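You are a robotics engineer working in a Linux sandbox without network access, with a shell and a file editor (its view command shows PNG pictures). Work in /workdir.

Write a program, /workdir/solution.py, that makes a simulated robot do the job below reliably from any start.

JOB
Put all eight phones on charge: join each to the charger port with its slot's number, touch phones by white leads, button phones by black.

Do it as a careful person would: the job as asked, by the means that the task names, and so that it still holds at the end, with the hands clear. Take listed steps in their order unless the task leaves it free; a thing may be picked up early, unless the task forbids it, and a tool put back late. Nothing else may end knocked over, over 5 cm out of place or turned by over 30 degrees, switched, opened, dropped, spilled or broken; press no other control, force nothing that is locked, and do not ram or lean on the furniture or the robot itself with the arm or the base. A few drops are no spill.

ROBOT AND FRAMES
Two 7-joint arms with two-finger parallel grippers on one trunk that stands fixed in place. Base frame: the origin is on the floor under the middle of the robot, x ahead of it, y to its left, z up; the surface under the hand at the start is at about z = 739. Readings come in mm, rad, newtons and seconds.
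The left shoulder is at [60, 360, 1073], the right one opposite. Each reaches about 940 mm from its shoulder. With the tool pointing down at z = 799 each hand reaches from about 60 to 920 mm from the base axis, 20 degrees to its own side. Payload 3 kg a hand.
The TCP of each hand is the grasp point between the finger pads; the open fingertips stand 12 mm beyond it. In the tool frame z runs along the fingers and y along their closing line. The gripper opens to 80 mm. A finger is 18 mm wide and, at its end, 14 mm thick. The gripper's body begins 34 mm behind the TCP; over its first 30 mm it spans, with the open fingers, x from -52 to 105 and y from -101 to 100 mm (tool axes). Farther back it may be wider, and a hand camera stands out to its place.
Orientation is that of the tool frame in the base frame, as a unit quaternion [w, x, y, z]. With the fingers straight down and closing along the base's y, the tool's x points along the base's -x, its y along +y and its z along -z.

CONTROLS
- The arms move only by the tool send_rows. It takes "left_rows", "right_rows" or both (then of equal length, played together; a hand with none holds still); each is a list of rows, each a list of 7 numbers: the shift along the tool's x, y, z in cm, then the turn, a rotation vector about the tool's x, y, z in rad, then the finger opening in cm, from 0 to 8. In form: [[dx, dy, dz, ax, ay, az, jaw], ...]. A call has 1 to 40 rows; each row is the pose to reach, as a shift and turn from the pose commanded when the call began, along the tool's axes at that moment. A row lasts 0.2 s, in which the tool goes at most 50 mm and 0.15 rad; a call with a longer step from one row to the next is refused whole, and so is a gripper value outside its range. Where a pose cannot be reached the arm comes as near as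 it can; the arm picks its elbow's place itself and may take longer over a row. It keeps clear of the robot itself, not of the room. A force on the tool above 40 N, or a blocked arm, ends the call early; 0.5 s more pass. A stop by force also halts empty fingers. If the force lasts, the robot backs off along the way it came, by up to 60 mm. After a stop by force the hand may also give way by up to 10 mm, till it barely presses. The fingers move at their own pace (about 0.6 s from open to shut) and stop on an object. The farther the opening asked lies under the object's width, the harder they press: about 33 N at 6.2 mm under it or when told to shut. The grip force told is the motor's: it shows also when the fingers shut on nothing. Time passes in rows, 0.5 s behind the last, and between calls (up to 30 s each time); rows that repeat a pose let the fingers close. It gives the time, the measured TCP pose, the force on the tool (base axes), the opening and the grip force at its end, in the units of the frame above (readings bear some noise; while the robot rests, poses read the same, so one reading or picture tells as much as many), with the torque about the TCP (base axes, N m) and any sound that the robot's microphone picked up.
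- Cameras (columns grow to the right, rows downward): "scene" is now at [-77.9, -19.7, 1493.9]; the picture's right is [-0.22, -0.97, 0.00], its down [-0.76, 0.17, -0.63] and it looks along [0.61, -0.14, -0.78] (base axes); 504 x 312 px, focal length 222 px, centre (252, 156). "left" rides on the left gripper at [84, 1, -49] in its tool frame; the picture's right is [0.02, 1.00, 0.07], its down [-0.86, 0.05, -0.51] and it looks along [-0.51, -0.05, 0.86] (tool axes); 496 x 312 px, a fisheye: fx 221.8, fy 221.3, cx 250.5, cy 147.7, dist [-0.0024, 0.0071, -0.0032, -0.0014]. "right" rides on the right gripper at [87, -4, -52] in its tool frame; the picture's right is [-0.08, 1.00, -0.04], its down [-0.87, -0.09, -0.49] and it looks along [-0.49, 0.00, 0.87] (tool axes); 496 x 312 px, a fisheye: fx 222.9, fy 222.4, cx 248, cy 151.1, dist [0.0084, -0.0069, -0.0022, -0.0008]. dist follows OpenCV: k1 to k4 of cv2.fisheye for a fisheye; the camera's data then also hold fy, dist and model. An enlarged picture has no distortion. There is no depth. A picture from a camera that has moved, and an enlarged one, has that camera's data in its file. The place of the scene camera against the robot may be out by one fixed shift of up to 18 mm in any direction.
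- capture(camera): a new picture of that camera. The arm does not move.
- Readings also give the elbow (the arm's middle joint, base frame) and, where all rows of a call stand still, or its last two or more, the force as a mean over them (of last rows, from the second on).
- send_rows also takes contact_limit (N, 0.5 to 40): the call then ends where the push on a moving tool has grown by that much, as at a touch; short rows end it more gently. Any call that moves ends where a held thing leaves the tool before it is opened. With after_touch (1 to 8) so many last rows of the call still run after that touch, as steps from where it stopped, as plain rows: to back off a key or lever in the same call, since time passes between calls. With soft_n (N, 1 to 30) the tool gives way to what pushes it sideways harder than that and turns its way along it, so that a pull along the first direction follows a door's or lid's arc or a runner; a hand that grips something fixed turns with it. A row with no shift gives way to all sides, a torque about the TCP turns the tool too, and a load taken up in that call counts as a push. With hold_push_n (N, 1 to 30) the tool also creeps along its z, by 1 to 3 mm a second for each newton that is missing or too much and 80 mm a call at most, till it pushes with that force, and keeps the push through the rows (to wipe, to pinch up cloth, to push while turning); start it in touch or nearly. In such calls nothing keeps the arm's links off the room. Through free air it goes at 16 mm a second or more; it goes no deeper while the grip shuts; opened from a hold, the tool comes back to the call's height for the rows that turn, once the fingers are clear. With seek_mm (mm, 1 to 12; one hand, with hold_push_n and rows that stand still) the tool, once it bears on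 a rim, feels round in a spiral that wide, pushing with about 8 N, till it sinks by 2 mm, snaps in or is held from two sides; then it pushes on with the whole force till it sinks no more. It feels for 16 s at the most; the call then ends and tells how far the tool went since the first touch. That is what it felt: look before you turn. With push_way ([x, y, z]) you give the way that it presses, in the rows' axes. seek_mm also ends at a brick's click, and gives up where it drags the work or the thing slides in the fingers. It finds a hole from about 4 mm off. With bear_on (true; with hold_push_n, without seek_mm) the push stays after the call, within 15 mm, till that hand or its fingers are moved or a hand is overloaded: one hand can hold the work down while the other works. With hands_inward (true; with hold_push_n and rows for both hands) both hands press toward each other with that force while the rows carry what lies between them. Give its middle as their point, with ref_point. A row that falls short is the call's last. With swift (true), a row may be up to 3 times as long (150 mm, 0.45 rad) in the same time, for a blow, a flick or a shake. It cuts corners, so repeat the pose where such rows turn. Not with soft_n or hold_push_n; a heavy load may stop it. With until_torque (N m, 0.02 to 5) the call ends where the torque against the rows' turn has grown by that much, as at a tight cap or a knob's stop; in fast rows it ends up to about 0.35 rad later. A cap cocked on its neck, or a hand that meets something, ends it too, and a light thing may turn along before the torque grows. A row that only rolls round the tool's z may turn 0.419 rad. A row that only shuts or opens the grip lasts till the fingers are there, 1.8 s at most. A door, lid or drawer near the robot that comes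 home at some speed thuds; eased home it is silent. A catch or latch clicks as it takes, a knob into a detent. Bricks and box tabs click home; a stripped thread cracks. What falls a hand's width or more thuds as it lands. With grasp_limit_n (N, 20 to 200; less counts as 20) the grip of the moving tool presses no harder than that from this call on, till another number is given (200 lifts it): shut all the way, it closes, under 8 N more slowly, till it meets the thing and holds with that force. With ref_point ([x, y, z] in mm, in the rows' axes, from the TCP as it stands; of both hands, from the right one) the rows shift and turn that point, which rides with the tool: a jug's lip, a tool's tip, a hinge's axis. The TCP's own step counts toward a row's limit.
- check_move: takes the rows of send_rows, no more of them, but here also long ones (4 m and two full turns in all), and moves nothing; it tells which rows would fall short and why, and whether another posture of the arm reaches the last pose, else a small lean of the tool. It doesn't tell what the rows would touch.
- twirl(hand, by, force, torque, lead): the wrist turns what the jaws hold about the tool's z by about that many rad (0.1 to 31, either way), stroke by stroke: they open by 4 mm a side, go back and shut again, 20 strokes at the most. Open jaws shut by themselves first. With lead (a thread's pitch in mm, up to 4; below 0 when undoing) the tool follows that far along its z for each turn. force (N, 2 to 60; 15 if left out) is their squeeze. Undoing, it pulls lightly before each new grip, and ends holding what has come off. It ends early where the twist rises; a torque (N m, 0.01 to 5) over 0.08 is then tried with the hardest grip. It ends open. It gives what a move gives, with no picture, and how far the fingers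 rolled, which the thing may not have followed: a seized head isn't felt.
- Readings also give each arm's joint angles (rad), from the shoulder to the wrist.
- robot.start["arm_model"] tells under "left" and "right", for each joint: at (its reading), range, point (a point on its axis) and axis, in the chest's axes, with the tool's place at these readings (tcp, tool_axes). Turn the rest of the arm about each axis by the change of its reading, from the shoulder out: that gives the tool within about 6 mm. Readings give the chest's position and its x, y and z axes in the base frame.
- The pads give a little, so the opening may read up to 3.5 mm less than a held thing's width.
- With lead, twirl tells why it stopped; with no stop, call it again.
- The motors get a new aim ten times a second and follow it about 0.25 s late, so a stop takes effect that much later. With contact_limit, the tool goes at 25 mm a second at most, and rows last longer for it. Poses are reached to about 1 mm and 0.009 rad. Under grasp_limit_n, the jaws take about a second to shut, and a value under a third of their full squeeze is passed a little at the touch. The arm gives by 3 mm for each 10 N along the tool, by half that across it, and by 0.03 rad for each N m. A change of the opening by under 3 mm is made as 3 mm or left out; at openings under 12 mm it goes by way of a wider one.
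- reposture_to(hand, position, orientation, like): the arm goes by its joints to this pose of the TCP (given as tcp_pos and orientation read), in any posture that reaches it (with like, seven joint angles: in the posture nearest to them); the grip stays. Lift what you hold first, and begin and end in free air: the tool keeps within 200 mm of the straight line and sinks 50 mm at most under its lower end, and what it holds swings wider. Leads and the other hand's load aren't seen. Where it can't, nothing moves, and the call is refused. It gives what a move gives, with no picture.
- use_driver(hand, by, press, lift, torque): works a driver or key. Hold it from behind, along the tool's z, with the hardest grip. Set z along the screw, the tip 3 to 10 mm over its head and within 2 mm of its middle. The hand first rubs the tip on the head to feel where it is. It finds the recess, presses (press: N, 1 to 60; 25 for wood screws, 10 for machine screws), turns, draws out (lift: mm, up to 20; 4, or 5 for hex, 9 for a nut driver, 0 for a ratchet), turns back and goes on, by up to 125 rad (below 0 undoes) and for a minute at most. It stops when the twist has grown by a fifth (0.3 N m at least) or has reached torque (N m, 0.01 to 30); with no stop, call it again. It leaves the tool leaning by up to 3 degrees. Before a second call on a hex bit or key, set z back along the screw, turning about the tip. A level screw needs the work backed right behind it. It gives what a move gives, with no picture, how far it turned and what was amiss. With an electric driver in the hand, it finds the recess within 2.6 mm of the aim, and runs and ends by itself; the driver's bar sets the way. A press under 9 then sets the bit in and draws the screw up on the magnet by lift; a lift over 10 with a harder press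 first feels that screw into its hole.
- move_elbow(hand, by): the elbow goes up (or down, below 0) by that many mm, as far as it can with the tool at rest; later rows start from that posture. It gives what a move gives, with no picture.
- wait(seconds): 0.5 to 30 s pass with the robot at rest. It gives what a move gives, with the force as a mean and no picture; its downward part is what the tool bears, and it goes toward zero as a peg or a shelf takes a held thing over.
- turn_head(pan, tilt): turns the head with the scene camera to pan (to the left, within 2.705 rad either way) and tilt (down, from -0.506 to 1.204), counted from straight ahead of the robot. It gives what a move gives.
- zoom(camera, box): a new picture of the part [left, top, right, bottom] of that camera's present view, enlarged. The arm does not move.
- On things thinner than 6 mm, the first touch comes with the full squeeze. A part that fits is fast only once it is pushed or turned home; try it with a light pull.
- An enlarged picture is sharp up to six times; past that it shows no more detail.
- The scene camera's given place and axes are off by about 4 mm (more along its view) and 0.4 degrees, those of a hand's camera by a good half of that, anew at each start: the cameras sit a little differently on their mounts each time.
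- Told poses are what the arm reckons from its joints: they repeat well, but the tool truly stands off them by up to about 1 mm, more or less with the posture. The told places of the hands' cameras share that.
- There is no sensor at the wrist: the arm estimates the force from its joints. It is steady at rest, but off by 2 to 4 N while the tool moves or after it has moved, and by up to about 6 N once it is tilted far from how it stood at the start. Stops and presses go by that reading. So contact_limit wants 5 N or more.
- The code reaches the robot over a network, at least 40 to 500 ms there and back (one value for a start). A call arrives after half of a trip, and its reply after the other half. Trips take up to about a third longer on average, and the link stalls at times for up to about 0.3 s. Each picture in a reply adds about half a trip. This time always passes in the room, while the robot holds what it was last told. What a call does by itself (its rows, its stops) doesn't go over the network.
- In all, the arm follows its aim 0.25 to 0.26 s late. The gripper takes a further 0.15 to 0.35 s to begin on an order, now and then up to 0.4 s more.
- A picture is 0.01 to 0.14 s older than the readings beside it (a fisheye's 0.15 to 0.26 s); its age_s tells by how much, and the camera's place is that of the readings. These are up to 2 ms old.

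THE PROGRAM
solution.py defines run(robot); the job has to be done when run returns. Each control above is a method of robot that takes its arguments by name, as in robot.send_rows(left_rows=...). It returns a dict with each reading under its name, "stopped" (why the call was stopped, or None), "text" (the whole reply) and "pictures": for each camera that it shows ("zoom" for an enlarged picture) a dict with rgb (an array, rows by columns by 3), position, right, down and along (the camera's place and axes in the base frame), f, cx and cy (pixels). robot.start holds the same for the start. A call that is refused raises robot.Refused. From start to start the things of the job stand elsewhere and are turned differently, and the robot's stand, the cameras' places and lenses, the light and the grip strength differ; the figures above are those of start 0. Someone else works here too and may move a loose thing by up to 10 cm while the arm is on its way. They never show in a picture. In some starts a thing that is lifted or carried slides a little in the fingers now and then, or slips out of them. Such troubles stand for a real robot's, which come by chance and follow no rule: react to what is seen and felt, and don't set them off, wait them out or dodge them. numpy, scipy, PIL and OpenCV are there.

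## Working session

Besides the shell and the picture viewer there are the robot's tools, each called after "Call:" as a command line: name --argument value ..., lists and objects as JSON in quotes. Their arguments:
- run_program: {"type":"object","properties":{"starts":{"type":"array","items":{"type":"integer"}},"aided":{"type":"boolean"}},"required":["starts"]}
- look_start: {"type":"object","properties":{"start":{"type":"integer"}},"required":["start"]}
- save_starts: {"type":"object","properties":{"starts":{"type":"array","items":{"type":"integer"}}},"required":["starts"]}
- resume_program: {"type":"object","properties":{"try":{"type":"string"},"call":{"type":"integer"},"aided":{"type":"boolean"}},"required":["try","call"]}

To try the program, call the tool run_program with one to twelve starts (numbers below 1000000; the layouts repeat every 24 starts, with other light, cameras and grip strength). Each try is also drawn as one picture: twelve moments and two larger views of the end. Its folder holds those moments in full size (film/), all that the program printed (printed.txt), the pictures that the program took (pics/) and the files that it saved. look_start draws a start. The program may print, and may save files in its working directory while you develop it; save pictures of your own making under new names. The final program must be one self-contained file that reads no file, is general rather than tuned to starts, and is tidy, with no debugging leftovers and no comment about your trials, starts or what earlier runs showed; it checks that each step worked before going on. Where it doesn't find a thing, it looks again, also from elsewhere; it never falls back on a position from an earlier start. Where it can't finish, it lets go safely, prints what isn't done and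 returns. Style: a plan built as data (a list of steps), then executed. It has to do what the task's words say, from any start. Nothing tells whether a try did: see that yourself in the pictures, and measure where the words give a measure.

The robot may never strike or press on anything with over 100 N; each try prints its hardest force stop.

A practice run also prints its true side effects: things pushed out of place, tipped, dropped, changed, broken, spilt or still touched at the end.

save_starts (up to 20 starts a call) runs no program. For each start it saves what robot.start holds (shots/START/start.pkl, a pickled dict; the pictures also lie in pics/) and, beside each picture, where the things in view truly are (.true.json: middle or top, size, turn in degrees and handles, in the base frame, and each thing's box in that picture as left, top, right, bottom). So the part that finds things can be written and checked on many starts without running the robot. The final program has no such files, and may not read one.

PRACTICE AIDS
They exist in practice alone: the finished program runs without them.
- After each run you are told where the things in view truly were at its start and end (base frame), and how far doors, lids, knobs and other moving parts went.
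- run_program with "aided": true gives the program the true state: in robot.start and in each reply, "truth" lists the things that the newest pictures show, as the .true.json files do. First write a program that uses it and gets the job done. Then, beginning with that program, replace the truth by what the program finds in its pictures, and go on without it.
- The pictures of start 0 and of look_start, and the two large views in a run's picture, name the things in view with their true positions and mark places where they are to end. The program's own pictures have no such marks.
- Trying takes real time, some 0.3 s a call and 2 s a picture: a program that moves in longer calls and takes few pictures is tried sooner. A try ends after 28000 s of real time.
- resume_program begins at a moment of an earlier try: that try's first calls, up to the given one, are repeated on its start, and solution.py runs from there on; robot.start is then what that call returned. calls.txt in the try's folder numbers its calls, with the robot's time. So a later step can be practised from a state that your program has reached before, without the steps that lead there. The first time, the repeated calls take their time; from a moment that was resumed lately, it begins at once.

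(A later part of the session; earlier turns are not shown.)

```bash
cd /workdir && cat parts/10_head.py parts/15_dev.py parts/20_model.py parts/30_kin.py
```

```text
"""Put eight phones on charge: each lead goes into its charger port, then into its phone.

Lengths are in mm. Places are given in the bench frame: its origin lies on the bench
under the middle of the charger's ports, x runs toward the rack, y to the left, z up.
"""
from contextlib import suppress
from dataclasses import dataclass, replace
from itertools import islice

import cv2
import numpy as np
from scipy.optimize import least_squares
from scipy.sparse.csgraph import dijkstra
from scipy.spatial.transform import Rotation

# ---------------------------------------------------------------- geometry

EX, EY, EZ = np.eye(3)
DOWN = np.diag([-1.0, 1.0, -1.0])


def vec(*values):
    return np.array(values, float)


def unit(v):
    return v / (np.linalg.norm(v, axis=-1, keepdims=True) + 1e-12)


def turn(rotvec):
    return Rotation.from_rotvec(rotvec).as_matrix()


def rotvec_of(matrix):
    return Rotation.from_matrix(matrix).as_rotvec()


def heading(angle):
    return np.stack([np.cos(angle), np.sin(angle), np.zeros_like(angle)], -1)


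def bearing(way):
    return np.arctan2(way[1], way[0])


def attitude(camera_side, lift):
    """Tool axes with the camera toward a heading, raised (or lowered) by an angle."""
    return turn(EZ * (camera_side - np.pi)) @ turn(EY * lift) @ DOWN


def plumb(tool):
    """The tool's axes, turned the shortest way till the fingers point down."""
    return turn(unit(np.cross(tool[:, 2], -EZ)) * np.arccos(np.clip(-tool[2, 2], -1, 1))) @ tool


def in_steps(poses, shift, twist):
    """The poses with others between them, at most that many mm and rad apart."""
    track = [poses[0]]
    for (start, was), (end, tool) in zip(poses, poses[1:]):
        change = rotvec_of(was.T @ tool)
        count = int(np.ceil(max(1, np.linalg.norm(end - start) / shift, np.linalg.norm(change) / twist)))
        track += [(start + (end - start) * share, was @ turn(change * share))
                  for share in np.arange(1, count + 1) / count]
    return track


def shifted(pose, shift):
    return pose[0] + shift, pose[1]


def raised(pose, height):
    return shifted(pose, height * EZ)


def nested(outer, inner):
    return outer[0] + outer[1] @ inner[0], outer[1] @ inner[1]


def relative(pose, outer):
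    return (pose[0] - outer[0]) @ outer[1], outer[1].T @ pose[1]


def holding(pose, held):
    """The tool's pose that gives a held thing this pose."""
    tool = pose[1] @ held[1].T
    return pose[0] - tool @ held[0], tool


def wrapped(angle):
    return (angle + np.pi) % (2 * np.pi) - np.pi


def grid(*axes):
    return np.stack(np.meshgrid(*axes, indexing="ij"), -1).astype(float)


def span(half, step):
    count = int(round(half / step))
    return np.arange(-count, count + 1) * float(step)


def ring(corners):
    return np.stack([corners, np.roll(corners, -1, 0)], 1)


def oblong(depth, width):
    corners = [(1, 1), (1, 0), (1, -1), (0, -1), (-1, -1), (-1, 0), (-1, 1), (0, 1)]
    return ring(np.array([(x * depth / 2, y * width / 2, 0) for x, y in corners]))


def circle(diameter):
    return ring(heading(np.arange(12) * np.pi / 6) * diameter / 2)


def box(low, high):
    """An obstacle is a row of its middle, its half sides and the radius by which it is padded."""
    return np.r_[np.add(low, high) / 2, np.subtract(high, low) / 2, 0]


def ball(middle, radius):
    return np.r_[middle, 0, 0, 0, radius]


def gaps(centres, radii, obstacles):
    """For each obstacle, the smallest distance of each set of spheres (..., n, 3) from it; below 0 inside."""
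    beyond = (np.abs(centres - row[:3]) - row[3:6] for row in obstacles)
    return [(np.linalg.norm(out.clip(0), axis=-1) + out.max(-1).clip(None, 0) - row[6] - radii).min(-1)
            for out, row in zip(beyond, obstacles)]


def gap(centres, radii, obstacles):
    return np.min(gaps(centres, radii, obstacles), 0)


class Setback(Exception):
    """A step did not work; it may be tried again."""


import pickle, time  # dev
np.set_printoptions(precision=2, suppress=True, linewidth=200)  # dev
LOG = []  # dev
CALLS = [0, 0.0]  # dev
def note(*a):  # dev
    LOG.append(f"[{CALLS[0]} {CALLS[1]:.0f}s] " + " ".join(f"{x:.2f}" if isinstance(x, (float, np.floating)) else str(x) for x in a))  # dev
    if CALLS[0]: open("log.txt", "w").write("\n".join(LOG) + "\n")  # dev
    elif 'STEP' not in LOG[-1]: print(LOG[-1])  # dev
def keep(name, thing):  # dev
    if CALLS[0]: pickle.dump([{k: v for k, v in t.__dict__.items() if k != "blurred"} if isinstance(t, View) else t for t in thing] if isinstance(thing, tuple) else thing, open(f"{name}.pkl", "wb"))  # dev
class Counting:  # dev
    def __init__(self, robot): self._r = robot  # dev
    def __getattr__(self, n):  # dev
        v = getattr(self._r, n)  # dev
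        if n in ("start", "Refused"): return v  # dev
        def f(**k):  # dev
            CALLS[0] += 1  # dev
            try: r = v(**k)  # dev
            except self._r.Refused as e: note("REFUSED", n, str(e)[:150]); raise  # dev
            CALLS[1] = r.get("clock", CALLS[1])  # dev
            with open("trace.pkl", "ab") as out: pickle.dump((CALLS[0], n, k, {a: b for a, b in r.items() if a != "pictures"}), out)  # dev
            for p in (r.get("pictures") or {}).values(): p["call"] = CALLS[0]  # dev
            if r.get("stopped") and "contact_limit" not in k: note("STOPPED", n, r["stopped"])  # dev
            if r.get("heard") and r["heard"] != "snap": note("HEARD", n, r["heard"])  # dev
            return r  # dev
        return f  # dev
RESUME = None  # dev
def snapshot(job, index):  # dev
    start = {k: v for k, v in job.robot.start.items() if k not in ("truth", "text")}  # dev
    start["pictures"] = {n: dict(p, rgb=p["rgb"].shape) for n, p in start["pictures"].items()}  # dev
    keep(f"state{CALLS[0]}", dict(index=index, start=start, job={k: v for k, v in job.__dict__.items() if k not in ("robot", "arms", "left", "right", "lane")},  # dev
         arms={a.name: {k: v for k, v in a.__dict__.items() if k not in ("robot", "other", "reply", "linkage", "random", "lens")} for a in job.arms}))  # dev
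def dev_start(robot):  # dev
    robot = Counting(robot)  # dev
    if not RESUME: return robot, Job(robot), 0  # dev
    import base64  # dev
    state, now = pickle.loads(base64.b64decode(RESUME[1])), robot.start  # dev
    for p in state["start"]["pictures"].values(): p["rgb"] = np.zeros(p["rgb"], np.uint8)  # dev
    robot.start = state["start"]  # dev
    job = Job(robot)  # dev
    job.__dict__.update(state["job"])  # dev
    CALLS[:] = RESUME[0], now["clock"]  # dev
    for a in job.arms:  # dev
        a.__dict__.update(state["arms"][a.name])  # dev
        a.reply = now if "left_tcp_pos" in now else robot.wait(seconds=0.5)  # dev
        a.set_frame(a.frame)  # dev
        a.jaw = min(a.opening, 80)  # dev
    return robot, job, state["index"]  # dev
# ---------------------------------------------------------------- the equipment

BENCH_HEIGHT = 739.0
BENCH_TOP = np.array([[-180, -458], [308, 450]], float)
CHARGER_TOP = 30.0
PORTS = {n: vec(0, 135 - 30 * n, CHARGER_TOP) for n in range(1, 9)}
SOCKETS = {n: vec(164, 220 - 88 * n, 161) if n <= 4 else vec(92, 572 - 88 * n, 127)
           for n in range(1, 9)}

CHARGER = [box((-31, -128, 0), (25, 128, 30)), box((-14, -152, 0), (12, 152, 7))]
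RACK = box((53, -179, 0), (199, 179, 55))
PHONES = [box((84, -158, 0), (100, 158, 127)), box((157, -170, 0), (171, 170, 161))]
MAINS_CORD = box((20, -8, 0), (310, 8, 12))
FIXTURES = [*CHARGER, RACK, *PHONES,
            box((302, -2000, 0), (900, 2000, 2000)),    # wall
            box((265, -50, 180), (900, 50, 300)),       # wall outlet
            box((-200, 448, 0), (900, 2000, 25)),       # the neighbour's mat
            box((150, 500, 0), (900, 2000, 330)),       # the neighbour's board
            box((-400, -2000, 0), (900, -540, 90))]     # things on the next table
OVER_PHONES = box((80, -145, 0), (175, 145, 200))
WITH_CORDS = [*FIXTURES, box((-40, -130, 0), (60, 130, 130)), box((30, -160, 0), (190, 160, 230))]

BODY, SLEEVE, CORD = 24.0, 8.0, 365.0
BODY_ROUND = 1.3
FOLD = BODY + SLEEVE + CORD / 2   # a cord keeps a bend this far behind a plug's front


@dataclass(eq=False)
class Kind:
    """A kind of plug. Its frame lies where the pin leaves the body, with x toward the tip."""
    width: float
    thick: float
    pin_width: float
    pin_thick: float
    pin_round: float
    pin: float
    rim: np.ndarray


CHARGER_PLUG = Kind(16, 9, 12, 4.5, 0, 9, np.vstack([oblong(5.6, 13.2), oblong(7, 14.6)]))
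PHONE_PLUGS = {"white": Kind(12.5, 7, 8.3, 2.6, 0, 6, np.vstack([oblong(3.4, 9), oblong(5.2, 10.8)])),
               "black": Kind(9.5, 9, 3.3, 3.3, 1.65, 14, np.vstack([circle(4.4), circle(6.2)]))}
COLOURS = {n: "white" if n <= 4 else "black" for n in SOCKETS}
LANDMARKS = ([(place, CHARGER_PLUG.rim) for place in PORTS.values()]
             + [(place, PHONE_PLUGS[COLOURS[n]].rim) for n, place in SOCKETS.items()])


@dataclass(eq=False)
class Plug:
    """A plug that lies on the bench."""
    kind: Kind
    colour: str
    place: np.ndarray
    yaw: float
    likeness: float = 1.0
    pitch: float = 0.0
    roll: float = 0.0

    @property
    def pose(self):
        return self.place, turn(EZ * self.yaw) @ turn(EY * self.pitch) @ turn(EX * self.roll)

    @property
    def on_edge(self):
        return not self.kind.pin_round and abs(np.sin(self.roll)) > 0.75

    def at(self, ahead):
        return self.place + ahead * heading(self.yaw)


# ---------------------------------------------------------------- the arm's shape and reach

def hand_spheres():
    """Rows of x, y, z, radius in the tool frame that cover the gripper, opened to 22 mm."""
    body = [(x, y, z, 5) for y in np.linspace(-97, 97, 17)
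            for x, z in ((-14, -39), (14, -39), (-21, -62), (21, -62), (-20, -115), (20, -115))]
    back_box = [(-50, y, z, 2) for y in (-16, 0, 16) for z in (-53, -70, -86)]
    camera = [(93, 0, -63, 20), (68, 0, -78, 9), (48, 0, -88, 9)]
    wrist = [(0, 0, z, 50) for z in (-135, -170, -207, -240)] + [(0, y, -138, 30) for y in (-62, 62)]
    fingers = [(x, side * y, z, 2) for side in (-1, 1) for x in (-7, 7)
               for y, z in ((10, 10), (23, 10), (23, -6), (35, -24))]
    return np.array(fingers + body + back_box + camera + wrist, float)


HAND, FINGERS = hand_spheres(), slice(16)


def placed(spheres, position, axes):
    return position[..., None, :] + spheres[:, :3] @ np.swapaxes(axes, -1, -2)


def hand_gap(pose, obstacles, jaw=22):
    spheres = HAND.copy()
    spheres[FINGERS, 1] += np.sign(spheres[FINGERS, 1]) * (jaw - 22) / 2
    return gap(placed(spheres, *pose), HAND[:, 3], obstacles)


class Linkage:
    """Forward and inverse kinematics of one arm, for many postures at once."""

    LINK_RADII = vec(70, 70, 62, 62, 62, 62, 58, 58, 36, 36, 52, 52)

    def __init__(self, model, chest, frame):
        origin, axes = frame
        self.zero = np.array(model["at"])
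        self.low, self.high = np.array(model["range"]).T
        self.points = (np.array(model["point"]) + chest - origin) @ axes
        self.axes = unit(np.array(model["axis"]) @ axes)
        self.tcp = (np.array(model["tcp"]) + chest - origin) @ axes
        self.tool = axes.T @ np.array(model["tool_axes"]).T
        self.cross = [np.cross(np.eye(3), axis) for axis in self.axes]

    def forward(self, q):
        """TCP, tool axes, joint places and joint axes of the postures q (n, 7)."""
        rot, shift = np.tile(np.eye(3), (len(q), 1, 1)), np.zeros((len(q), 3))
        points, axes = [], []
        for i, cross in enumerate(self.cross):
            points.append(rot @ self.points[i] + shift)
            axes.append(rot @ self.axes[i])
            angle = (q[:, i] - self.zero[i])[:, None, None]
            rot = rot @ (np.eye(3) + np.sin(angle) * cross + (1 - np.cos(angle)) * (cross @ cross))
            shift = points[-1] - rot @ self.points[i]
        return rot @ self.tcp + shift, rot @ self.tool, np.stack(points, 1), np.stack(axes, 1)

    def pose(self, q):
        return tuple(part[0] for part in self.forward(q[None])[:2])

    def inverse(self, q, position, tool=None, steps=15, ease=0.0):
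        """Postures near q that reach the pose, and which of them do.

        Without tool axes only the place counts; ease draws the joints off their ends.
        """
        weight = 0.0 if tool is None else 0.3
        for step in range(steps):
            tcp, now, points, axes = self.forward(q)
            twist = 0 * tcp if tool is None else rotvec_of(tool @ np.swapaxes(now, 1, 2))
            error = np.hstack([(position - tcp) / 1000, twist * weight])
            jac_t = np.concatenate([np.cross(axes, tcp[:, None] - points) / 1000, axes * weight], 2)
            jac = np.swapaxes(jac_t, 1, 2)
            drift = np.exp(8 * (self.low - q)) - np.exp(8 * (q - self.high))
            drift *= (ease if step < steps - 6 else 0) / (np.abs(drift).max(1, keepdims=True) + 0.03)
            rest = error[..., None] - jac @ drift[..., None]
            change = drift + (jac_t @ np.linalg.solve(jac @ jac_t + 1e-5 * np.eye(6), rest))[..., 0]
            change /= np.maximum(1, np.abs(change).max(1, keepdims=True) / 0.3)
            q = np.clip(q + change, self.low + 0.01, self.high - 0.01)
        return q, np.linalg.norm(error, axis=1) < 3e-4

    def strain(self, q):
        return (np.exp(6 * (self.low - q)) + np.exp(6 * (q - self.high))).sum(-1)

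    def link_centres(self, points, axes):
        """Centres of the spheres that cover the arm from the shoulder to the wrist."""
        shoulder, elbow, wrist = points[:, 1], points[:, 3], points[:, 5]
        handedness = np.sign(np.sum(axes[:, 4] * (wrist - elbow), 1, keepdims=True))
        fore, side = handedness * axes[:, 4], handedness * axes[:, 5]
        return np.stack([
            shoulder + 60 * axes[:, 1], shoulder - 60 * axes[:, 1],
            0.6 * shoulder + 0.4 * points[:, 2], 0.3 * shoulder + 0.7 * points[:, 2],
            elbow + 50 * axes[:, 3], elbow - 50 * axes[:, 3],
            wrist - 290 * fore, wrist - 220 * fore,
            wrist - 150 * fore + 70 * side, wrist - 80 * fore + 85 * side,
            wrist + 78 * side, wrist], 1)
```

```bash
cd /workdir && cat parts/70_handle.py
```

```text
# ---------------------------------------------------------------- seeing a plug

def outermost(width, thick, radius, way):
    """The point of a rounded cross-section that lies farthest in a direction."""
    return np.sign(way) * vec(0, width / 2 - radius, thick / 2 - radius) + radius * way


def plug_edges(kind, eyes, whole=True):
    """The outlines (n, m, 2, 3) of a plug, or of its front, from the eyes (n, 3), all in its own frame."""
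    toward = unit(eyes * (0, 1, 1))
    aside = np.cross(toward, EX)
    body, pin = (kind.width, kind.thick, BODY_ROUND), (kind.pin_width, kind.pin_thick, kind.pin_round)
    tip = np.subtract(pin, kind.pin_round * vec(1, 1, 0.5))
    tip_ridge = outermost(*tip, toward) * np.sign(kind.pin - eyes[:, :1]) + kind.pin * EX
    front_ridge = np.where(eyes[:, :1] > 0, outermost(*pin, toward), outermost(*body, toward))
    back_ridge = outermost(*body, toward) - BODY_ROUND * toward - BODY * EX
    edges = []
    for way in (aside, -aside):
        side, pin_side = outermost(*body, way), outermost(*pin, way)
        edges += [(side - near * EX, side - far * EX)
                  for near, far in ((1, 4), (4, 7), (7, 12), (12, 17), (17, 22))[:5 if whole else 2]]
        edges += [(pin_side + x * EX, pin_side + (x + 0.33 * kind.pin) * EX) for x in kind.pin * vec(0.22, 0.55)]
        edges += [(tip_ridge, outermost(*tip, way) + kind.pin * EX),
                  (front_ridge, np.where(eyes[:, :1] > 0, pin_side, side))]
        edges += [(back_ridge, side - BODY_ROUND * way - BODY * EX),
                  (2.65 * way - (BODY + 2) * EX, 2.3 * way - (BODY + SLEEVE - 1) * EX)] * whole
    return np.moveaxis(np.array(edges), 2, 0)


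def fit_plug(views, kind, pose, limits, doubts=0.01, front_only=()):
    """The plug's pose near a given one, and how well it shows; some views may show its front only.

    The limits are shifts along its axes and turns about them, counted at the middle of its body.
    Where views of its front are to tell its distance, the third shift runs along the first view's sight.
    """
    ways = np.array([*pose[1].T[:2], unit(pose[0] - views[0].place) if front_only else pose[1][:, 2]])

    def poses(values):
        axes = pose[1] @ turn(values[:, 3:] * (0, 1, 1)) @ turn(values[:, 3:] * (1, 0, 0))
        return pose[0] + (values[:, :3] - BODY / 2 * EX) @ ways + BODY / 2 * axes[..., 0], axes

    def outline(view, values):
        places, axes = poses(values)
        eyes = ((view.place - places)[:, None] @ axes)[:, 0]
        edges = plug_edges(kind, eyes, view not in front_only)
        return places[:, None, None] + edges @ np.swapaxes(axes, 1, 2)[:, None]

    values, score = fit_outline(views, outline, limits, limits[:2].max(), doubts)
    found = tuple(part[0] for part in poses(values[None]))
    note("fit", views[0].picture["call"], kind.width, score, values[:3], np.degrees(values[3:]))  # dev
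    keep(f"fit{views[0].picture['call']}" if pose[1][2, 0] < -0.8 else f"lie{kind.width:.0f}_{views[0].picture['call']}", (*views, kind.width, found, pose, limits))  # dev
    return found, score


def recognise(views, plug, *stages):
    """The lying plug that the views show near a supposed one, fitted within ever closer limits, and how well."""
    fits = []
    for kind in (CHARGER_PLUG, PHONE_PLUGS[plug.colour]):
        place, axes = plug.pose
        for limits in stages:
            (place, axes), score = fit_plug(views, kind, (vec(*place[:2], 6.5), axes), limits)
        yaw, pitch, roll = Rotation.from_matrix(axes).as_euler("ZYX")
        fits.append((Plug(kind, plug.colour, place, yaw, plug.likeness, pitch, roll), score))
    best = max(fits, key=lambda fit: fit[1])[0]; note("identify" if len(stages) == 1 else "lies", plug.colour, plug.kind.width, plug.likeness, "is", best.kind.width, *[f[1] for f in fits], best.place, np.degrees([best.yaw, best.pitch, best.roll]))  # dev
    return max(fits, key=lambda fit: fit[1] + 0.005 * (fit[0].kind is plug.kind))


def look_closer(arm, plug, above):
    """The plug as it shows from two places above it."""
    forward, aside = (unit(axis * (1, 1, 0)) for axis in above[1].T[:2])
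    shifts = [-55 * forward + 25 * aside, -55 * forward - 25 * aside, 45 * aside, -45 * aside, 45 * forward]
    views = []
    for pose in next((pair for pair in ([shifted(above, shift), above] for shift in shifts)
                      if arm.can_follow(pair, 12)), [above]):
        if not arm.follow([pose], jaw=70):
            raise Setback("the hand met something above the plug")
        views.append(arm.look(plug.at(-9), 36))
    plug, score = recognise(views, plug, vec(7, 6, 3.3, 1.57, 0.2, 0.15), vec(2, 2, 3.3, 1.57, 0.25, 0.06))
    if score < 0.3:
        raise Setback("the plug is not where it was")
    return plug


# ---------------------------------------------------------------- taking hold of a lead

PADS_GIVE = 0.5
SHORT_END = 115.0   # a lead held farther behind its plug hangs down by both ends
AT_WALL = 190.0
# Turn and lift of a hand that takes a plug by its front and leaves the rest of it to the other hand.
FLAT_STANCES = [(0, -0.1), (np.pi, 0), (0, 0.25), (np.pi, -0.25), (0, 0.45)]
EDGE_STANCES = [(0, -0.3), (0, -0.1)]


def finger_drop(tool):
    """How far the fingers reach under the TCP."""
    return 12 * abs(tool[2, 2]) + 9 * abs(tool[2, 0])


@dataclass
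class Hold:
    """A place to take a lead, so far behind the root of a plug's pin; yaw is the way toward its tip.

    With a jaw of 0 the shut fingers come down beside the cord, to rake it along.
    """
    plug: Plug
    behind: float
    centre: np.ndarray
    yaw: float
    skew: float
    lift: float
    jaw: float

    def tool(self, turned, lift):
        return attitude(self.yaw + self.skew + turned, lift)

    def pose(self, centre=None, turned=0.0):
        tool = self.tool(turned, self.lift)
        centre = self.centre if centre is None else centre
        return vec(*(centre - 5 * tool[:, 2])[:2], finger_drop(tool)), tool

    @property
    def opening(self):
        return [raised(self.pose(), 100), self.pose()]

    def litter(self, chart):
        """How much of any lead lies where the fingers come down."""
        return chart.littered(self.centre, self.yaw + self.skew, (-10, 11), (self.jaw / 2 - 1, self.jaw / 2 + 15))

    def has_room(self, obstacles):
        return hand_gap(self.pose(), obstacles, self.jaw) > 4

    def snags(self, crossings):
        """Whether a lead that lies across would catch in the cord's bend as this one is lifted."""
        return any(min(self.behind, FOLD) - 35 < behind < max(self.behind, FOLD) + 35 for behind in crossings)


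def front_holds(chart, plug, obstacles):
    holds = [Hold(plug, 5 * abs(lift) - 2.5, plug.at(2.5 - 5 * abs(lift)), plug.yaw, skew, lift, plug.kind.width + 9)
             for skew, lift in (EDGE_STANCES if plug.on_edge else FLAT_STANCES)]
    note("front", plug.kind.width, plug.place, np.degrees(plug.yaw), [(h.litter(chart), round(hand_gap(h.pose(), obstacles))) for h in holds])  # dev
    return [hold for hold in holds if hold.litter(chart) < 10 and hold.has_room(obstacles)]


def any_holds(chart, plug, obstacles):
    """The places on a plug and its cord where the hand has room, each with its drawback."""
    cord = chart.cord(plug)
    grips = [(60, Hold(plug, 11, plug.at(-11), plug.yaw, 0, 0, plug.kind.width + 9))]
    for i in range(12, 94, 2):
        behind, yaw = 4 * i, bearing(cord[i - 2] - cord[i + 2])
        if chart.read(chart.clutter, cord[i - 2:i + 3]).min() < 0.5:
            continue
        alone = chart.littered(cord[i], yaw, (-14, 15), (0.5, 9), plug) < 12
        for skew in span(0.75, 0.25) if alone and behind < 280 else ():
            jaw = 17 + 22 * abs(np.tan(skew))
            drawback = 100 + 2 * jaw + (behind if behind <= SHORT_END else 160 + 1.5 * abs(behind - FOLD))
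            grips.append((drawback, Hold(plug, behind, cord[i], yaw, skew, 0, jaw)))
        if AT_WALL < cord[i, 0] < cord[int(FOLD / 2) - i, 0] - 15 and abs(np.sin(yaw)) > 0.7:
            inside = cord[i] + (12 + 14 * abs(np.cos(yaw))) * EX
            grips.append((400 + 0.3 * abs(behind - FOLD), Hold(plug, FOLD, inside, np.pi, 0, 0, 0)))
    holds = []
    for drawback, grip in grips:
        litter = grip.litter(chart)
        for lift in (0, 0.25, -0.25, -0.45) if litter < (130 if grip.behind < BODY else 10 if grip.jaw else 40) else ():
            holds += [(drawback + 2 * litter + abs(lift) * (100 + 400 * abs(grip.skew)),
                       replace(grip, skew=grip.skew + flip, lift=lift)) for flip in (0, np.pi)]
    return [(drawback, hold) for drawback, hold in holds if hold.has_room(obstacles)]


def check_grip(arm, kind=None):
    """Make sure that the fingers hold a plug of that kind (the right ones by its edges), or any part of a lead."""
    least, most = (kind.thick - 1.8, np.hypot(kind.width, kind.thick)) if kind else (0.4, 19)
    least = kind.width - 2.3 if kind and arm.name == "right" else least
    if not least < arm.opening < most:
        raise Setback("the fingers do not hold what they should")


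def close_on(arm, kind=None):
    arm.glide(jaw=0, rest=2)
    note("closed", arm.name, kind and kind.width, arm.opening, arm.reading("finger_force"), arm.force)  # dev
    check_grip(arm, kind)


def reach_and_close(arm, poses, jaw, kind=None):
    """Go along the poses and shut the fingers on a plug, or else draw back."""
    arm.glide(jaw=jaw, rest=3)
    try:
        if not arm.follow(poses[1:], pace=5, contact_limit=10):
            raise Setback("the fingers met something on their way to the plug")
        close_on(arm, kind)
    except Setback:
        arm.glide(jaw=jaw, rest=2)
        arm.follow(poses[-2::-1])
        raise


def take_hold(arm, hold, kind=None):
    """From above a hold, feel the way down to the bench and shut the fingers; returns how high they stand."""
    if hold.behind < BODY:
        plug = hold.plug = look_closer(arm, hold.plug, raised(hold.pose(), 70))
        hold.centre, hold.yaw, hold.jaw = plug.at(-hold.behind), plug.yaw, plug.kind.width + 9
        if kind not in (None, plug.kind):
            raise Setback("the plug is of another kind")
    pose = hold.pose()
    arm.glide(jaw=hold.jaw, rest=3)
    if arm.follow([raised(pose, 30), raised(pose, 20), raised(pose, 12)]):
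        arm.follow([raised(pose, -6)], pace=1.0, contact_limit=6)
    rise = arm.measured()[0][2] - pose[0][2] + (0.7 if hold.behind < BODY else 0.3)
    note("touch", rise, arm.force)  # dev
    if rise > 6.5:
        raise Setback("the fingers met something above the bench")
    arm.follow([raised(pose, rise)])
    if hold.jaw:
        close_on(arm, kind)
    return rise


def carry(arm, stops, kind=None):
    """Take what the fingers hold through poses or postures."""
    for stop in stops:
        if isinstance(stop, tuple):
            arrived = arm.follow([stop])
        else:
            arrived = arm.swing(stop) or not arm.reply["stopped"] and arm.follow([arm.linkage.pose(stop)])
        if not arrived:
            raise Setback("the hand was stopped with the lead")
        if "pop" in arm.reply.get("heard", ""):
            raise Setback("the lead was pulled out of its port")
        if np.linalg.norm(arm.force) > 9: note("FORCE", arm.force)  # dev
        check_grip(arm, kind)


def release(arm, away=0 * EZ):
    """Open the fingers; spread them and move them away from the cord, so that it can't stay on them; go up."""
    arm.glide(jaw=min(max(arm.opening + 10, 20), 80), rest=2)
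    arm.glide(arm.position + 10 * EZ)
    room = gap(placed(HAND[FINGERS], arm.position, arm.tool), HAND[FINGERS, 3], FIXTURES)
    arm.glide(jaw=np.clip(10 + 2 * room, arm.jaw, 80), rest=3)
    places = [arm.position + 30 * away, arm.position + 55 * away + 30 * EZ]
    if away.any() and arm.can_follow([(place, arm.tool) for place in places], 5):
        arm.glide(*places, pace=5, contact_limit=10)
    arm.glide(vec(*arm.position[:2], max(arm.position[2], 112)), pace=30)


def lay_down(arm, pose, away):
    """Lower a lead gently to the bench, or till its cord is taut, and let go."""
    arm.follow([pose], pace=5, contact_limit=8)
    if np.linalg.norm(arm.position - pose[0]) > 12: note("EARLY", arm.position - pose[0], arm.force)  # dev
    release(arm, away)


def put_down(arm, places):
    """Take the lead by some places to a spot on the bench and let go of it, if there is a way."""
    note("PUT DOWN", arm.name, arm.opening, places[-1])  # dev
    arm.other.park()
    for turned in (0, 0.8, -0.8, 1.6, -1.6):
        tool = turn(EZ * turned) @ plumb(arm.tool)
        low = places[-1] + 38 * EZ, tool
        through = [(arm.position + vec(-40, 0, 60), plumb(arm.tool)), *((place, tool) for place in places[:-1])]
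        chain = arm.onward(through, [raised(low, 70), low])
        if chain:
            carry(arm, chain)
            return lay_down(arm, low, np.sign(places[-1] - places[0]) * EY)


# ---------------------------------------------------------------- from hand to hand

SLANT = 0.6   # of the right hand's fingers against the plug, so that its cord passes the gripper
IN_HAND = turn(EY * SLANT) @ vec(-2, 0, 25), turn(EY * SLANT) @ np.column_stack([EZ, -EY, EX])


def meetings(place):
    """Poses in which a plug can pass from the left hand to the right, with its cord hanging between them."""
    between = turn(EX * (np.pi / 2 - SLANT) / 2) @ np.column_stack([-EZ, EX, -EY])
    return [(place + ahead * EX, turn(EY * tilt) @ between) for tilt in (0.9, 1.15, 0.65, -0.7) for ahead in (0, 25)]


def drawn_back(pose):
    return shifted(pose, -70 * pose[1][:, 2])


def taking(meeting):
    """The right hand's way to a plug that is held out: square to its face, which keeps the cord behind the fingers."""
    pose = holding(meeting, IN_HAND)
    return [shifted(pose, 60 * meeting[1][:, 2]), pose]


def roll_in_grip(plug, opening):
    """How a plug is rolled between the fingers: mostly flat or on edge, but it may jam by its corners."""
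    kind, rolls = plug.kind, np.radians(span(90, 3))
    across = np.column_stack([0 * rolls, np.cos(rolls), np.sin(rolls)])
    widths = 2 * np.sum(outermost(kind.width, kind.thick, BODY_ROUND, across) * across, 1)
    doubts = (((widths - PADS_GIVE - opening) / 0.4) ** 2 + (np.sin(rolls - plug.roll) / 0.3) ** 2
              + 4 * (np.abs(np.sin(2 * rolls)) > 0.01))
    return 0.0 if kind.pin_round else rolls[doubts.argmin()]


def held_pose(plug, tool_pose, roll=0.0):
    """The pose in the tool frame that a lying plug takes when the fingers shut on it."""
    place, axes = relative(plug.pose, tool_pose)
    along = unit(axes[:, 0] * (1, 0, 1))
    squared = np.column_stack([along, EY, np.cross(along, EY)])
    return place * (1, 0, 1), squared @ turn(EX * roll)


def offers(hold, held, start, place):
    """Ways for the left hand from a hold, by a start, to a meeting; each with the plug's pose there."""
    tool = hold.tool(0, 0)
    for meeting in meetings(place):
        sides = [holding((meeting[0], meeting[1] @ turn(EX * roll)), held) for roll in (0, np.pi)]
        offer = max(sides, key=lambda pose: pose[1][:, 2] @ (meeting[1][:, 2] - 0.5 * EZ))
        taker = [ball(*sphere) for sphere in zip(placed(HAND, *holding(meeting, IN_HAND)), HAND[:, 3])]
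        least = wrapped(bearing(plumb(offer[1])[:, 0]) - bearing(tool[:, 0]))
        for turned in (least, least - np.copysign(2 * np.pi, least)) if hand_gap(offer, taker[16:]) > 5 else ():
            through = [(start + share * (meeting[0] - start), turn(EZ * share * turned) @ tool)
                       for share in np.linspace(0, 1, 4)]
            yield Way(hold.opening, through, [offer, drawn_back(offer)]), meeting


def hold_out(arm, hold, start, place):
    """From above a plug, take it by its front and hold it out at a meeting; returns its pose there."""
    kind = hold.plug.kind
    take_hold(arm, hold, kind)
    held = held_pose(hold.plug, arm.measured(), roll_in_grip(hold.plug, arm.opening))
    if roll_in_grip(hold.plug, arm.opening): note("ROLLED", np.degrees(roll_in_grip(hold.plug, arm.opening)))  # dev
    carry(arm, hold.opening[:1], kind)
    for way, meeting in offers(hold, held, start, place):
        chain = arm.onward(way.through, way.ending)
        if chain and len(arm.other.postures(taking(meeting))):
            carry(arm, chain, kind)
            note("offered", meeting[0], arm.opening, arm.joints)  # dev
            return meeting
    raise Setback("the hands can't meet")


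def take_over(arm, kind, meeting, way_on):
    """Take the plug from the other hand; returns the postures that lead to the ending of its way on."""
    giver, opening = arm.other, taking(meeting)
    chain = begin(arm, Way(opening, [(meeting[0], plumb(opening[0][1])), *way_on.through], way_on.ending))
    reach_and_close(arm, opening, kind.width + 14, kind)
    giver.glide(jaw=giver.opening + 10, rest=2)
    giver.follow([drawn_back((giver.position, giver.tool))])
    giver.park()
    return chain


# ---------------------------------------------------------------- plugging in

UPRIGHT = np.column_stack([-EZ, -EY, -EX])
PROBES = [(0, 0), (0, 0), (0, 0), (1.3, 0), (-1.3, 0), (0, 1.3), (0, -1.3), (2.6, 0), (-2.6, 0)]
HOVER = 7.0


def poised(mouth, kind, held, depth=0.0):
    """The tool's pose that has the plug upright with its tip that deep in the mouth."""
    roll = np.arctan2(held[1][1, 2], -held[1][1, 1]) if kind.pin_round else 0
    return holding((mouth + (kind.pin - depth) * EZ, UPRIGHT @ turn(EX * roll)), held)


def way_in(mouth, kind, stops):
    """The right hand's last poses: by some places of the plug's tip beside the mouth, down to the seat."""
    return [shifted(poised(mouth, kind, IN_HAND), stop) for stop in [*stops, -kind.pin * EZ]]


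def watch(arm, mouth):
    """Put the left hand where its camera sees a mouth from the side."""
    for azimuth in (1.4, 1.5, 1.25):
        toward = -np.cos(0.45) * heading(azimuth) - np.sin(0.45) * EZ
        across = unit(np.cross(toward, EZ))
        upright = np.column_stack([across, np.cross(toward, across), toward])
        stands = [holding((mouth - distance * toward, upright @ turn(EZ * roll)), (arm.lens_place, arm.lens_axes))
                  for distance in (320, 400) for roll in np.pi + vec(0, 0.8, -0.8, 1.6, -1.6)]
        for stand in stands:
            if arm.travel(arm.postures([stand], WITH_CORDS + [row + ball(0 * EZ, 25) for row in arm.other.bulk()])):
                note("watch", azimuth, stand[0], arm.joints)  # dev
                return
    raise Setback("the left hand can't watch the plug go in")


class Insertion:
    """The right hand seats the plug that it holds, guided by the cameras of both hands."""

    def __init__(self, arm, kind, mouth):
        self.arm, self.kind, self.mouth = arm, kind, mouth
        self.held = IN_HAND
        self.stand_off = (self.tip - mouth)[0]
        self.camera_errors = np.zeros((2, 3))
        self.background = self.side_view()

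    @property
    def tip(self):
        place, axes = nested(self.arm.measured(), self.held)
        return place + self.kind.pin * axes[:, 0]

    @property
    def sunk(self):
        return self.mouth[2] - self.tip[2]

    def poise(self, depth, aside=(0, 0), pace=2):
        self.arm.follow([poised(self.mouth + vec(*aside, 0), self.kind, self.held, depth)], pace=pace)

    def side_view(self):
        return self.arm.other.look(self.mouth + vec(-6, 0, 16), 38)

    def sight(self):
        """See how the plug stands to the mouth, and take that as the way it is held; False if it doesn't show."""
        arm, kind = self.arm, self.kind
        own, side = views = arm.look((self.mouth + self.tip) / 2 + 12 * EZ, 33), self.side_view()
        for view, error, limits in zip(views, self.camera_errors, (vec(0, 3.3, 2), vec(2.8, 0, 2.5))):
            if self.sunk < -4:
                found, score = find_rim(view, self.mouth, kind.rim, limits)
                ray = unit(self.mouth - view.place)
                error[:] = np.cross(ray, np.cross(found - self.mouth, ray)) if score > 0.5 else error
                note("  mouth", error, score)  # dev
            view.place, view.keen = view.place - error, True
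        side.take_away(self.background)
        pose, roll = nested(arm.measured(), self.held), 0.84 * (arm.opening > kind.width)
        pose, _ = fit_plug([own], kind, pose, vec(11, 3.5, 0, roll, 0, 0.1), vec(5, 1, 1, 1, 1, 3) / 100)
        pose, score = fit_plug(views, kind, pose, vec(1.5, 0.3, 12, 0, 0.6, 0.01), vec(1, 1, 30, 1, 40, 1) / 100, [side])
        if score > 0.55:
            self.held = relative(pose, arm.measured())
        return score > 0.55

    def push_on(self, unloaded, most, travel):
        """Push down step by step till the force has grown that much; True once the plug snaps home."""
        arm = self.arm
        for _ in range(int(travel / 2.5)):
            if ("snap" in arm.heard or np.linalg.norm(arm.force - unloaded) > most
                    or not arm.glide(arm.position - 2.5 * EZ, pace=1.5)):
                break
            note("  push", self.sunk, arm.force, arm.opening)  # dev
        return "snap" in arm.heard

    def rock(self):
        """Tip a jammed plug a little each way, till it slips on; True if it snaps home."""
        arm, sunk = self.arm, self.sunk
        position, tool = arm.position, arm.tool
        pivot = self.tip + position - arm.measured()[0]
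        for axis in (EY, -EY, EX, -EX, 0 * EZ):
            tilt = turn(0.045 * axis)
            arm.follow([(pivot + tilt @ (position - pivot), tilt @ tool)], rest=1)
            note("  rock", axis, self.sunk, arm.force)  # dev
            if "snap" in arm.heard or self.sunk > sunk + 1.5:
                break
        return "snap" in arm.heard

    def sweep(self, backward):
        """Skim the tip over the mouth, to push aside a cord that lies across it."""
        if self.kind is CHARGER_PLUG:
            start, end = ((20, 12), (-7, 2.5)) if backward else ((max(self.stand_off, -38), 12), (7, 2.5))
        else:
            start, end = ((9, -24), (-3, 13)) if backward else ((9, 24), (-3, -13))
        for depth, aside in ((-14, start), (-1.5, start), (-0.9, end)):
            self.poise(depth, aside, pace=6)

    def probe(self, aside):
        """Lower the plug and push, harder once it has entered; True if it snaps home, and is still lightly pressed."""
        arm, pin = self.arm, self.kind.pin
        self.poise(-1.9, aside)
        aim = 2 * vec(*aside) - (self.tip - self.mouth)[:2]
        self.poise(-1.3, aim)
        unloaded = arm.force
        self.poise(5, aim, pace=1.5)
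        note("  probe", aside, self.sunk, arm.force - unloaded, self.tip - self.mouth)  # dev
        snapped = self.push_on(unloaded, 13, pin + 10) or self.sunk > 1.2 and (
            self.push_on(unloaded, 18, pin + 5) or self.rock() or self.push_on(unloaded, 27, pin))
        if snapped: note("SEATED", self.kind.width, aside, self.sunk, (arm.force - unloaded)[2], self.tip - self.mouth)  # dev
        arm.glide(vec(*arm.position[:2], arm.measured()[0][2] - 2.5 * snapped), pace=4)
        return snapped

    def loosen(self):
        """Open the fingers just clear of the plug, away from its neighbour."""
        arm = self.arm
        arm.glide(arm.position + 0.7 * EY, jaw=max(arm.opening + 3.3, 12.2), rest=2)

    def press_home(self):
        """Press on the back of a plug that stands part of the way in."""
        arm = self.arm
        note("PRESS HOME", self.sunk)  # dev
        height, above = arm.position[2], self.tip + (self.kind.pin + BODY + 2) * EZ - arm.tool @ vec(9, 0, 12)
        self.loosen()
        arm.glide(vec(*arm.position[:2], above[2]), above, pace=5)
        arm.glide(jaw=6.2, rest=3)
        snapped = self.push_on(arm.force, 29, self.kind.pin + 14)
        arm.glide(above, pace=5)
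        arm.glide(above - 22 * EX, vec(above[0] - 22, above[1], height), pace=8, jaw=14)
        return snapped

    def hover(self):
        """Bring the plug over the mouth till two sights agree; False if the hand can't seat it as it is held."""
        arm, crowded = self.arm, self.kind is CHARGER_PLUG
        self.sight()
        for _ in range(3):
            place, tool = poised(self.mouth, self.kind, self.held, 0.6 * self.kind.pin)
            askew = np.linalg.norm(self.held[1][:, 0] - IN_HAND[1][:, 0])
            if (place[2] - finger_drop(tool) < self.mouth[2] or askew > (0.6 if crowded else 0.35)
                    or askew > 0.25 and not arm.can_follow([(place, tool)], -3)):
                note("ASKEW", place, askew)  # dev
                self.held = IN_HAND
                return False
            if crowded and self.tip[0] < self.mouth[0] - 8:
                self.poise(-HOVER, (-18, 2.5), pace=6)
            self.poise(-HOVER, (0, 2.5 * crowded), pace=6)
            expected = self.tip
            if self.sight() and np.linalg.norm(self.tip - expected) < 2.2:
                break
            note("RESIGHT", self.tip - expected)  # dev
        return True

    def seat(self, above, near):
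        """From a pose above the mouth, by one near it, bring the plug in; True if it snaps home."""
        arm, pin = self.arm, self.kind.pin
        arm.heard = ""
        for attempt, aside in enumerate(PROBES):
            carry(arm, [above, near] if attempt else [near], self.kind)
            if not self.hover():
                continue
            if attempt or not self.kind.pin_round:
                self.sweep(attempt % 2)
            if self.probe(aside):
                return True
            felt = self.sunk
            if (felt > max(pin / 2, 3.5) - 2 and self.sight() and max(pin / 2, 3.5) < self.sunk < min(felt + 2, pin + 1)
                    and np.linalg.norm((self.tip - self.mouth)[:2]) < 3):
                return self.press_home()
            note("  no snap, sunk", felt, self.sunk, self.tip - self.mouth)  # dev
            arm.glide(arm.position + (HOVER + max(felt, self.sunk)) * EZ, pace=2)
        return False

    def let_go(self):
        """Draw the fingers back off the plug, let its cord fall free, and straighten the hand on the way up."""
        arm, in_charger = self.arm, self.kind is CHARGER_PLUG
        if not arm.jaw:
            self.loosen()
            arm.glide(arm.position + (vec(-30, 0, 6) if in_charger else vec(-20, 0, 4)), pace=8)
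        with suppress(Setback):
            arm.other.park()
        for jaw in (38, 59, 80) if in_charger else ():
            arm.glide(arm.position + 12 * EY, jaw=jaw, rest=1)
        self.back_out(*([(-30, 90, 280), (40, -15, 65)] if in_charger else [(-55, 10, 170), (0, 0, 30)]))

    def back_out(self, clear, slack):
        """Go up gently by one shift; where a cord holds a finger back, tip it off at the other."""
        arm = self.arm
        position, tool = arm.position, arm.tool
        way = [(position + shift, turn(EY * angle) @ tool)
               for shift, angle in (((-12, 4, 45), 0.1), ((-26, 10, 128), 0.4), (clear, 0.5))]
        for roll in (0.3, -0.3, 0.5, -0.5):
            if arm.follow(way, pace=6, contact_limit=7) or not arm.reply["stopped"]:
                return
            note("HOOKED", arm.position, arm.force)  # dev
            tipped = position + slack, turn(EZ * roll) @ tool
            arm.follow([tipped], pace=6, jaw=12, contact_limit=12)
            way = [raised(tipped, 130), way[-1]]
        raise Setback("a cord holds the hand back")


def pull_out(arm, port):
    """Draw a plug out of its port by its sleeve."""
    sleeve = port + vec(-3, 0, BODY + 14), attitude(np.pi, 0)
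    opening = [shifted(sleeve, shift) for shift in ((-50, 0, 120), (-26, 0, 20), (-26, 0, 0), (0, 0, 0))]
    note("UNPLUG")  # dev
    arm.other.park()
    if not arm.travel(arm.postures(opening)):
        raise Setback("the hand finds no way to the port")
    reach_and_close(arm, opening, 15)
    arm.follow([raised(sleeve, 24)], pace=2)
    if "pop" in arm.heard:
        carry(arm, opening[:1])
    else:
        release(arm)


def plug_in(arm, kind, chain, ending, mouth):
    """Carry the plug in the right hand to a mouth and seat it there."""
    *approach, near, _ = ending
    carry(arm, [*chain, *approach], kind)
    watch(arm.other, mouth)
    insertion = Insertion(arm, kind, mouth)
    seated = insertion.seat(approach[-1], near)
    if seated or arm.jaw:
        insertion.let_go()
    else:
        arm.follow([near, *approach[::-1]])
    if not seated:
        raise Setback("the plug does not go in")
```

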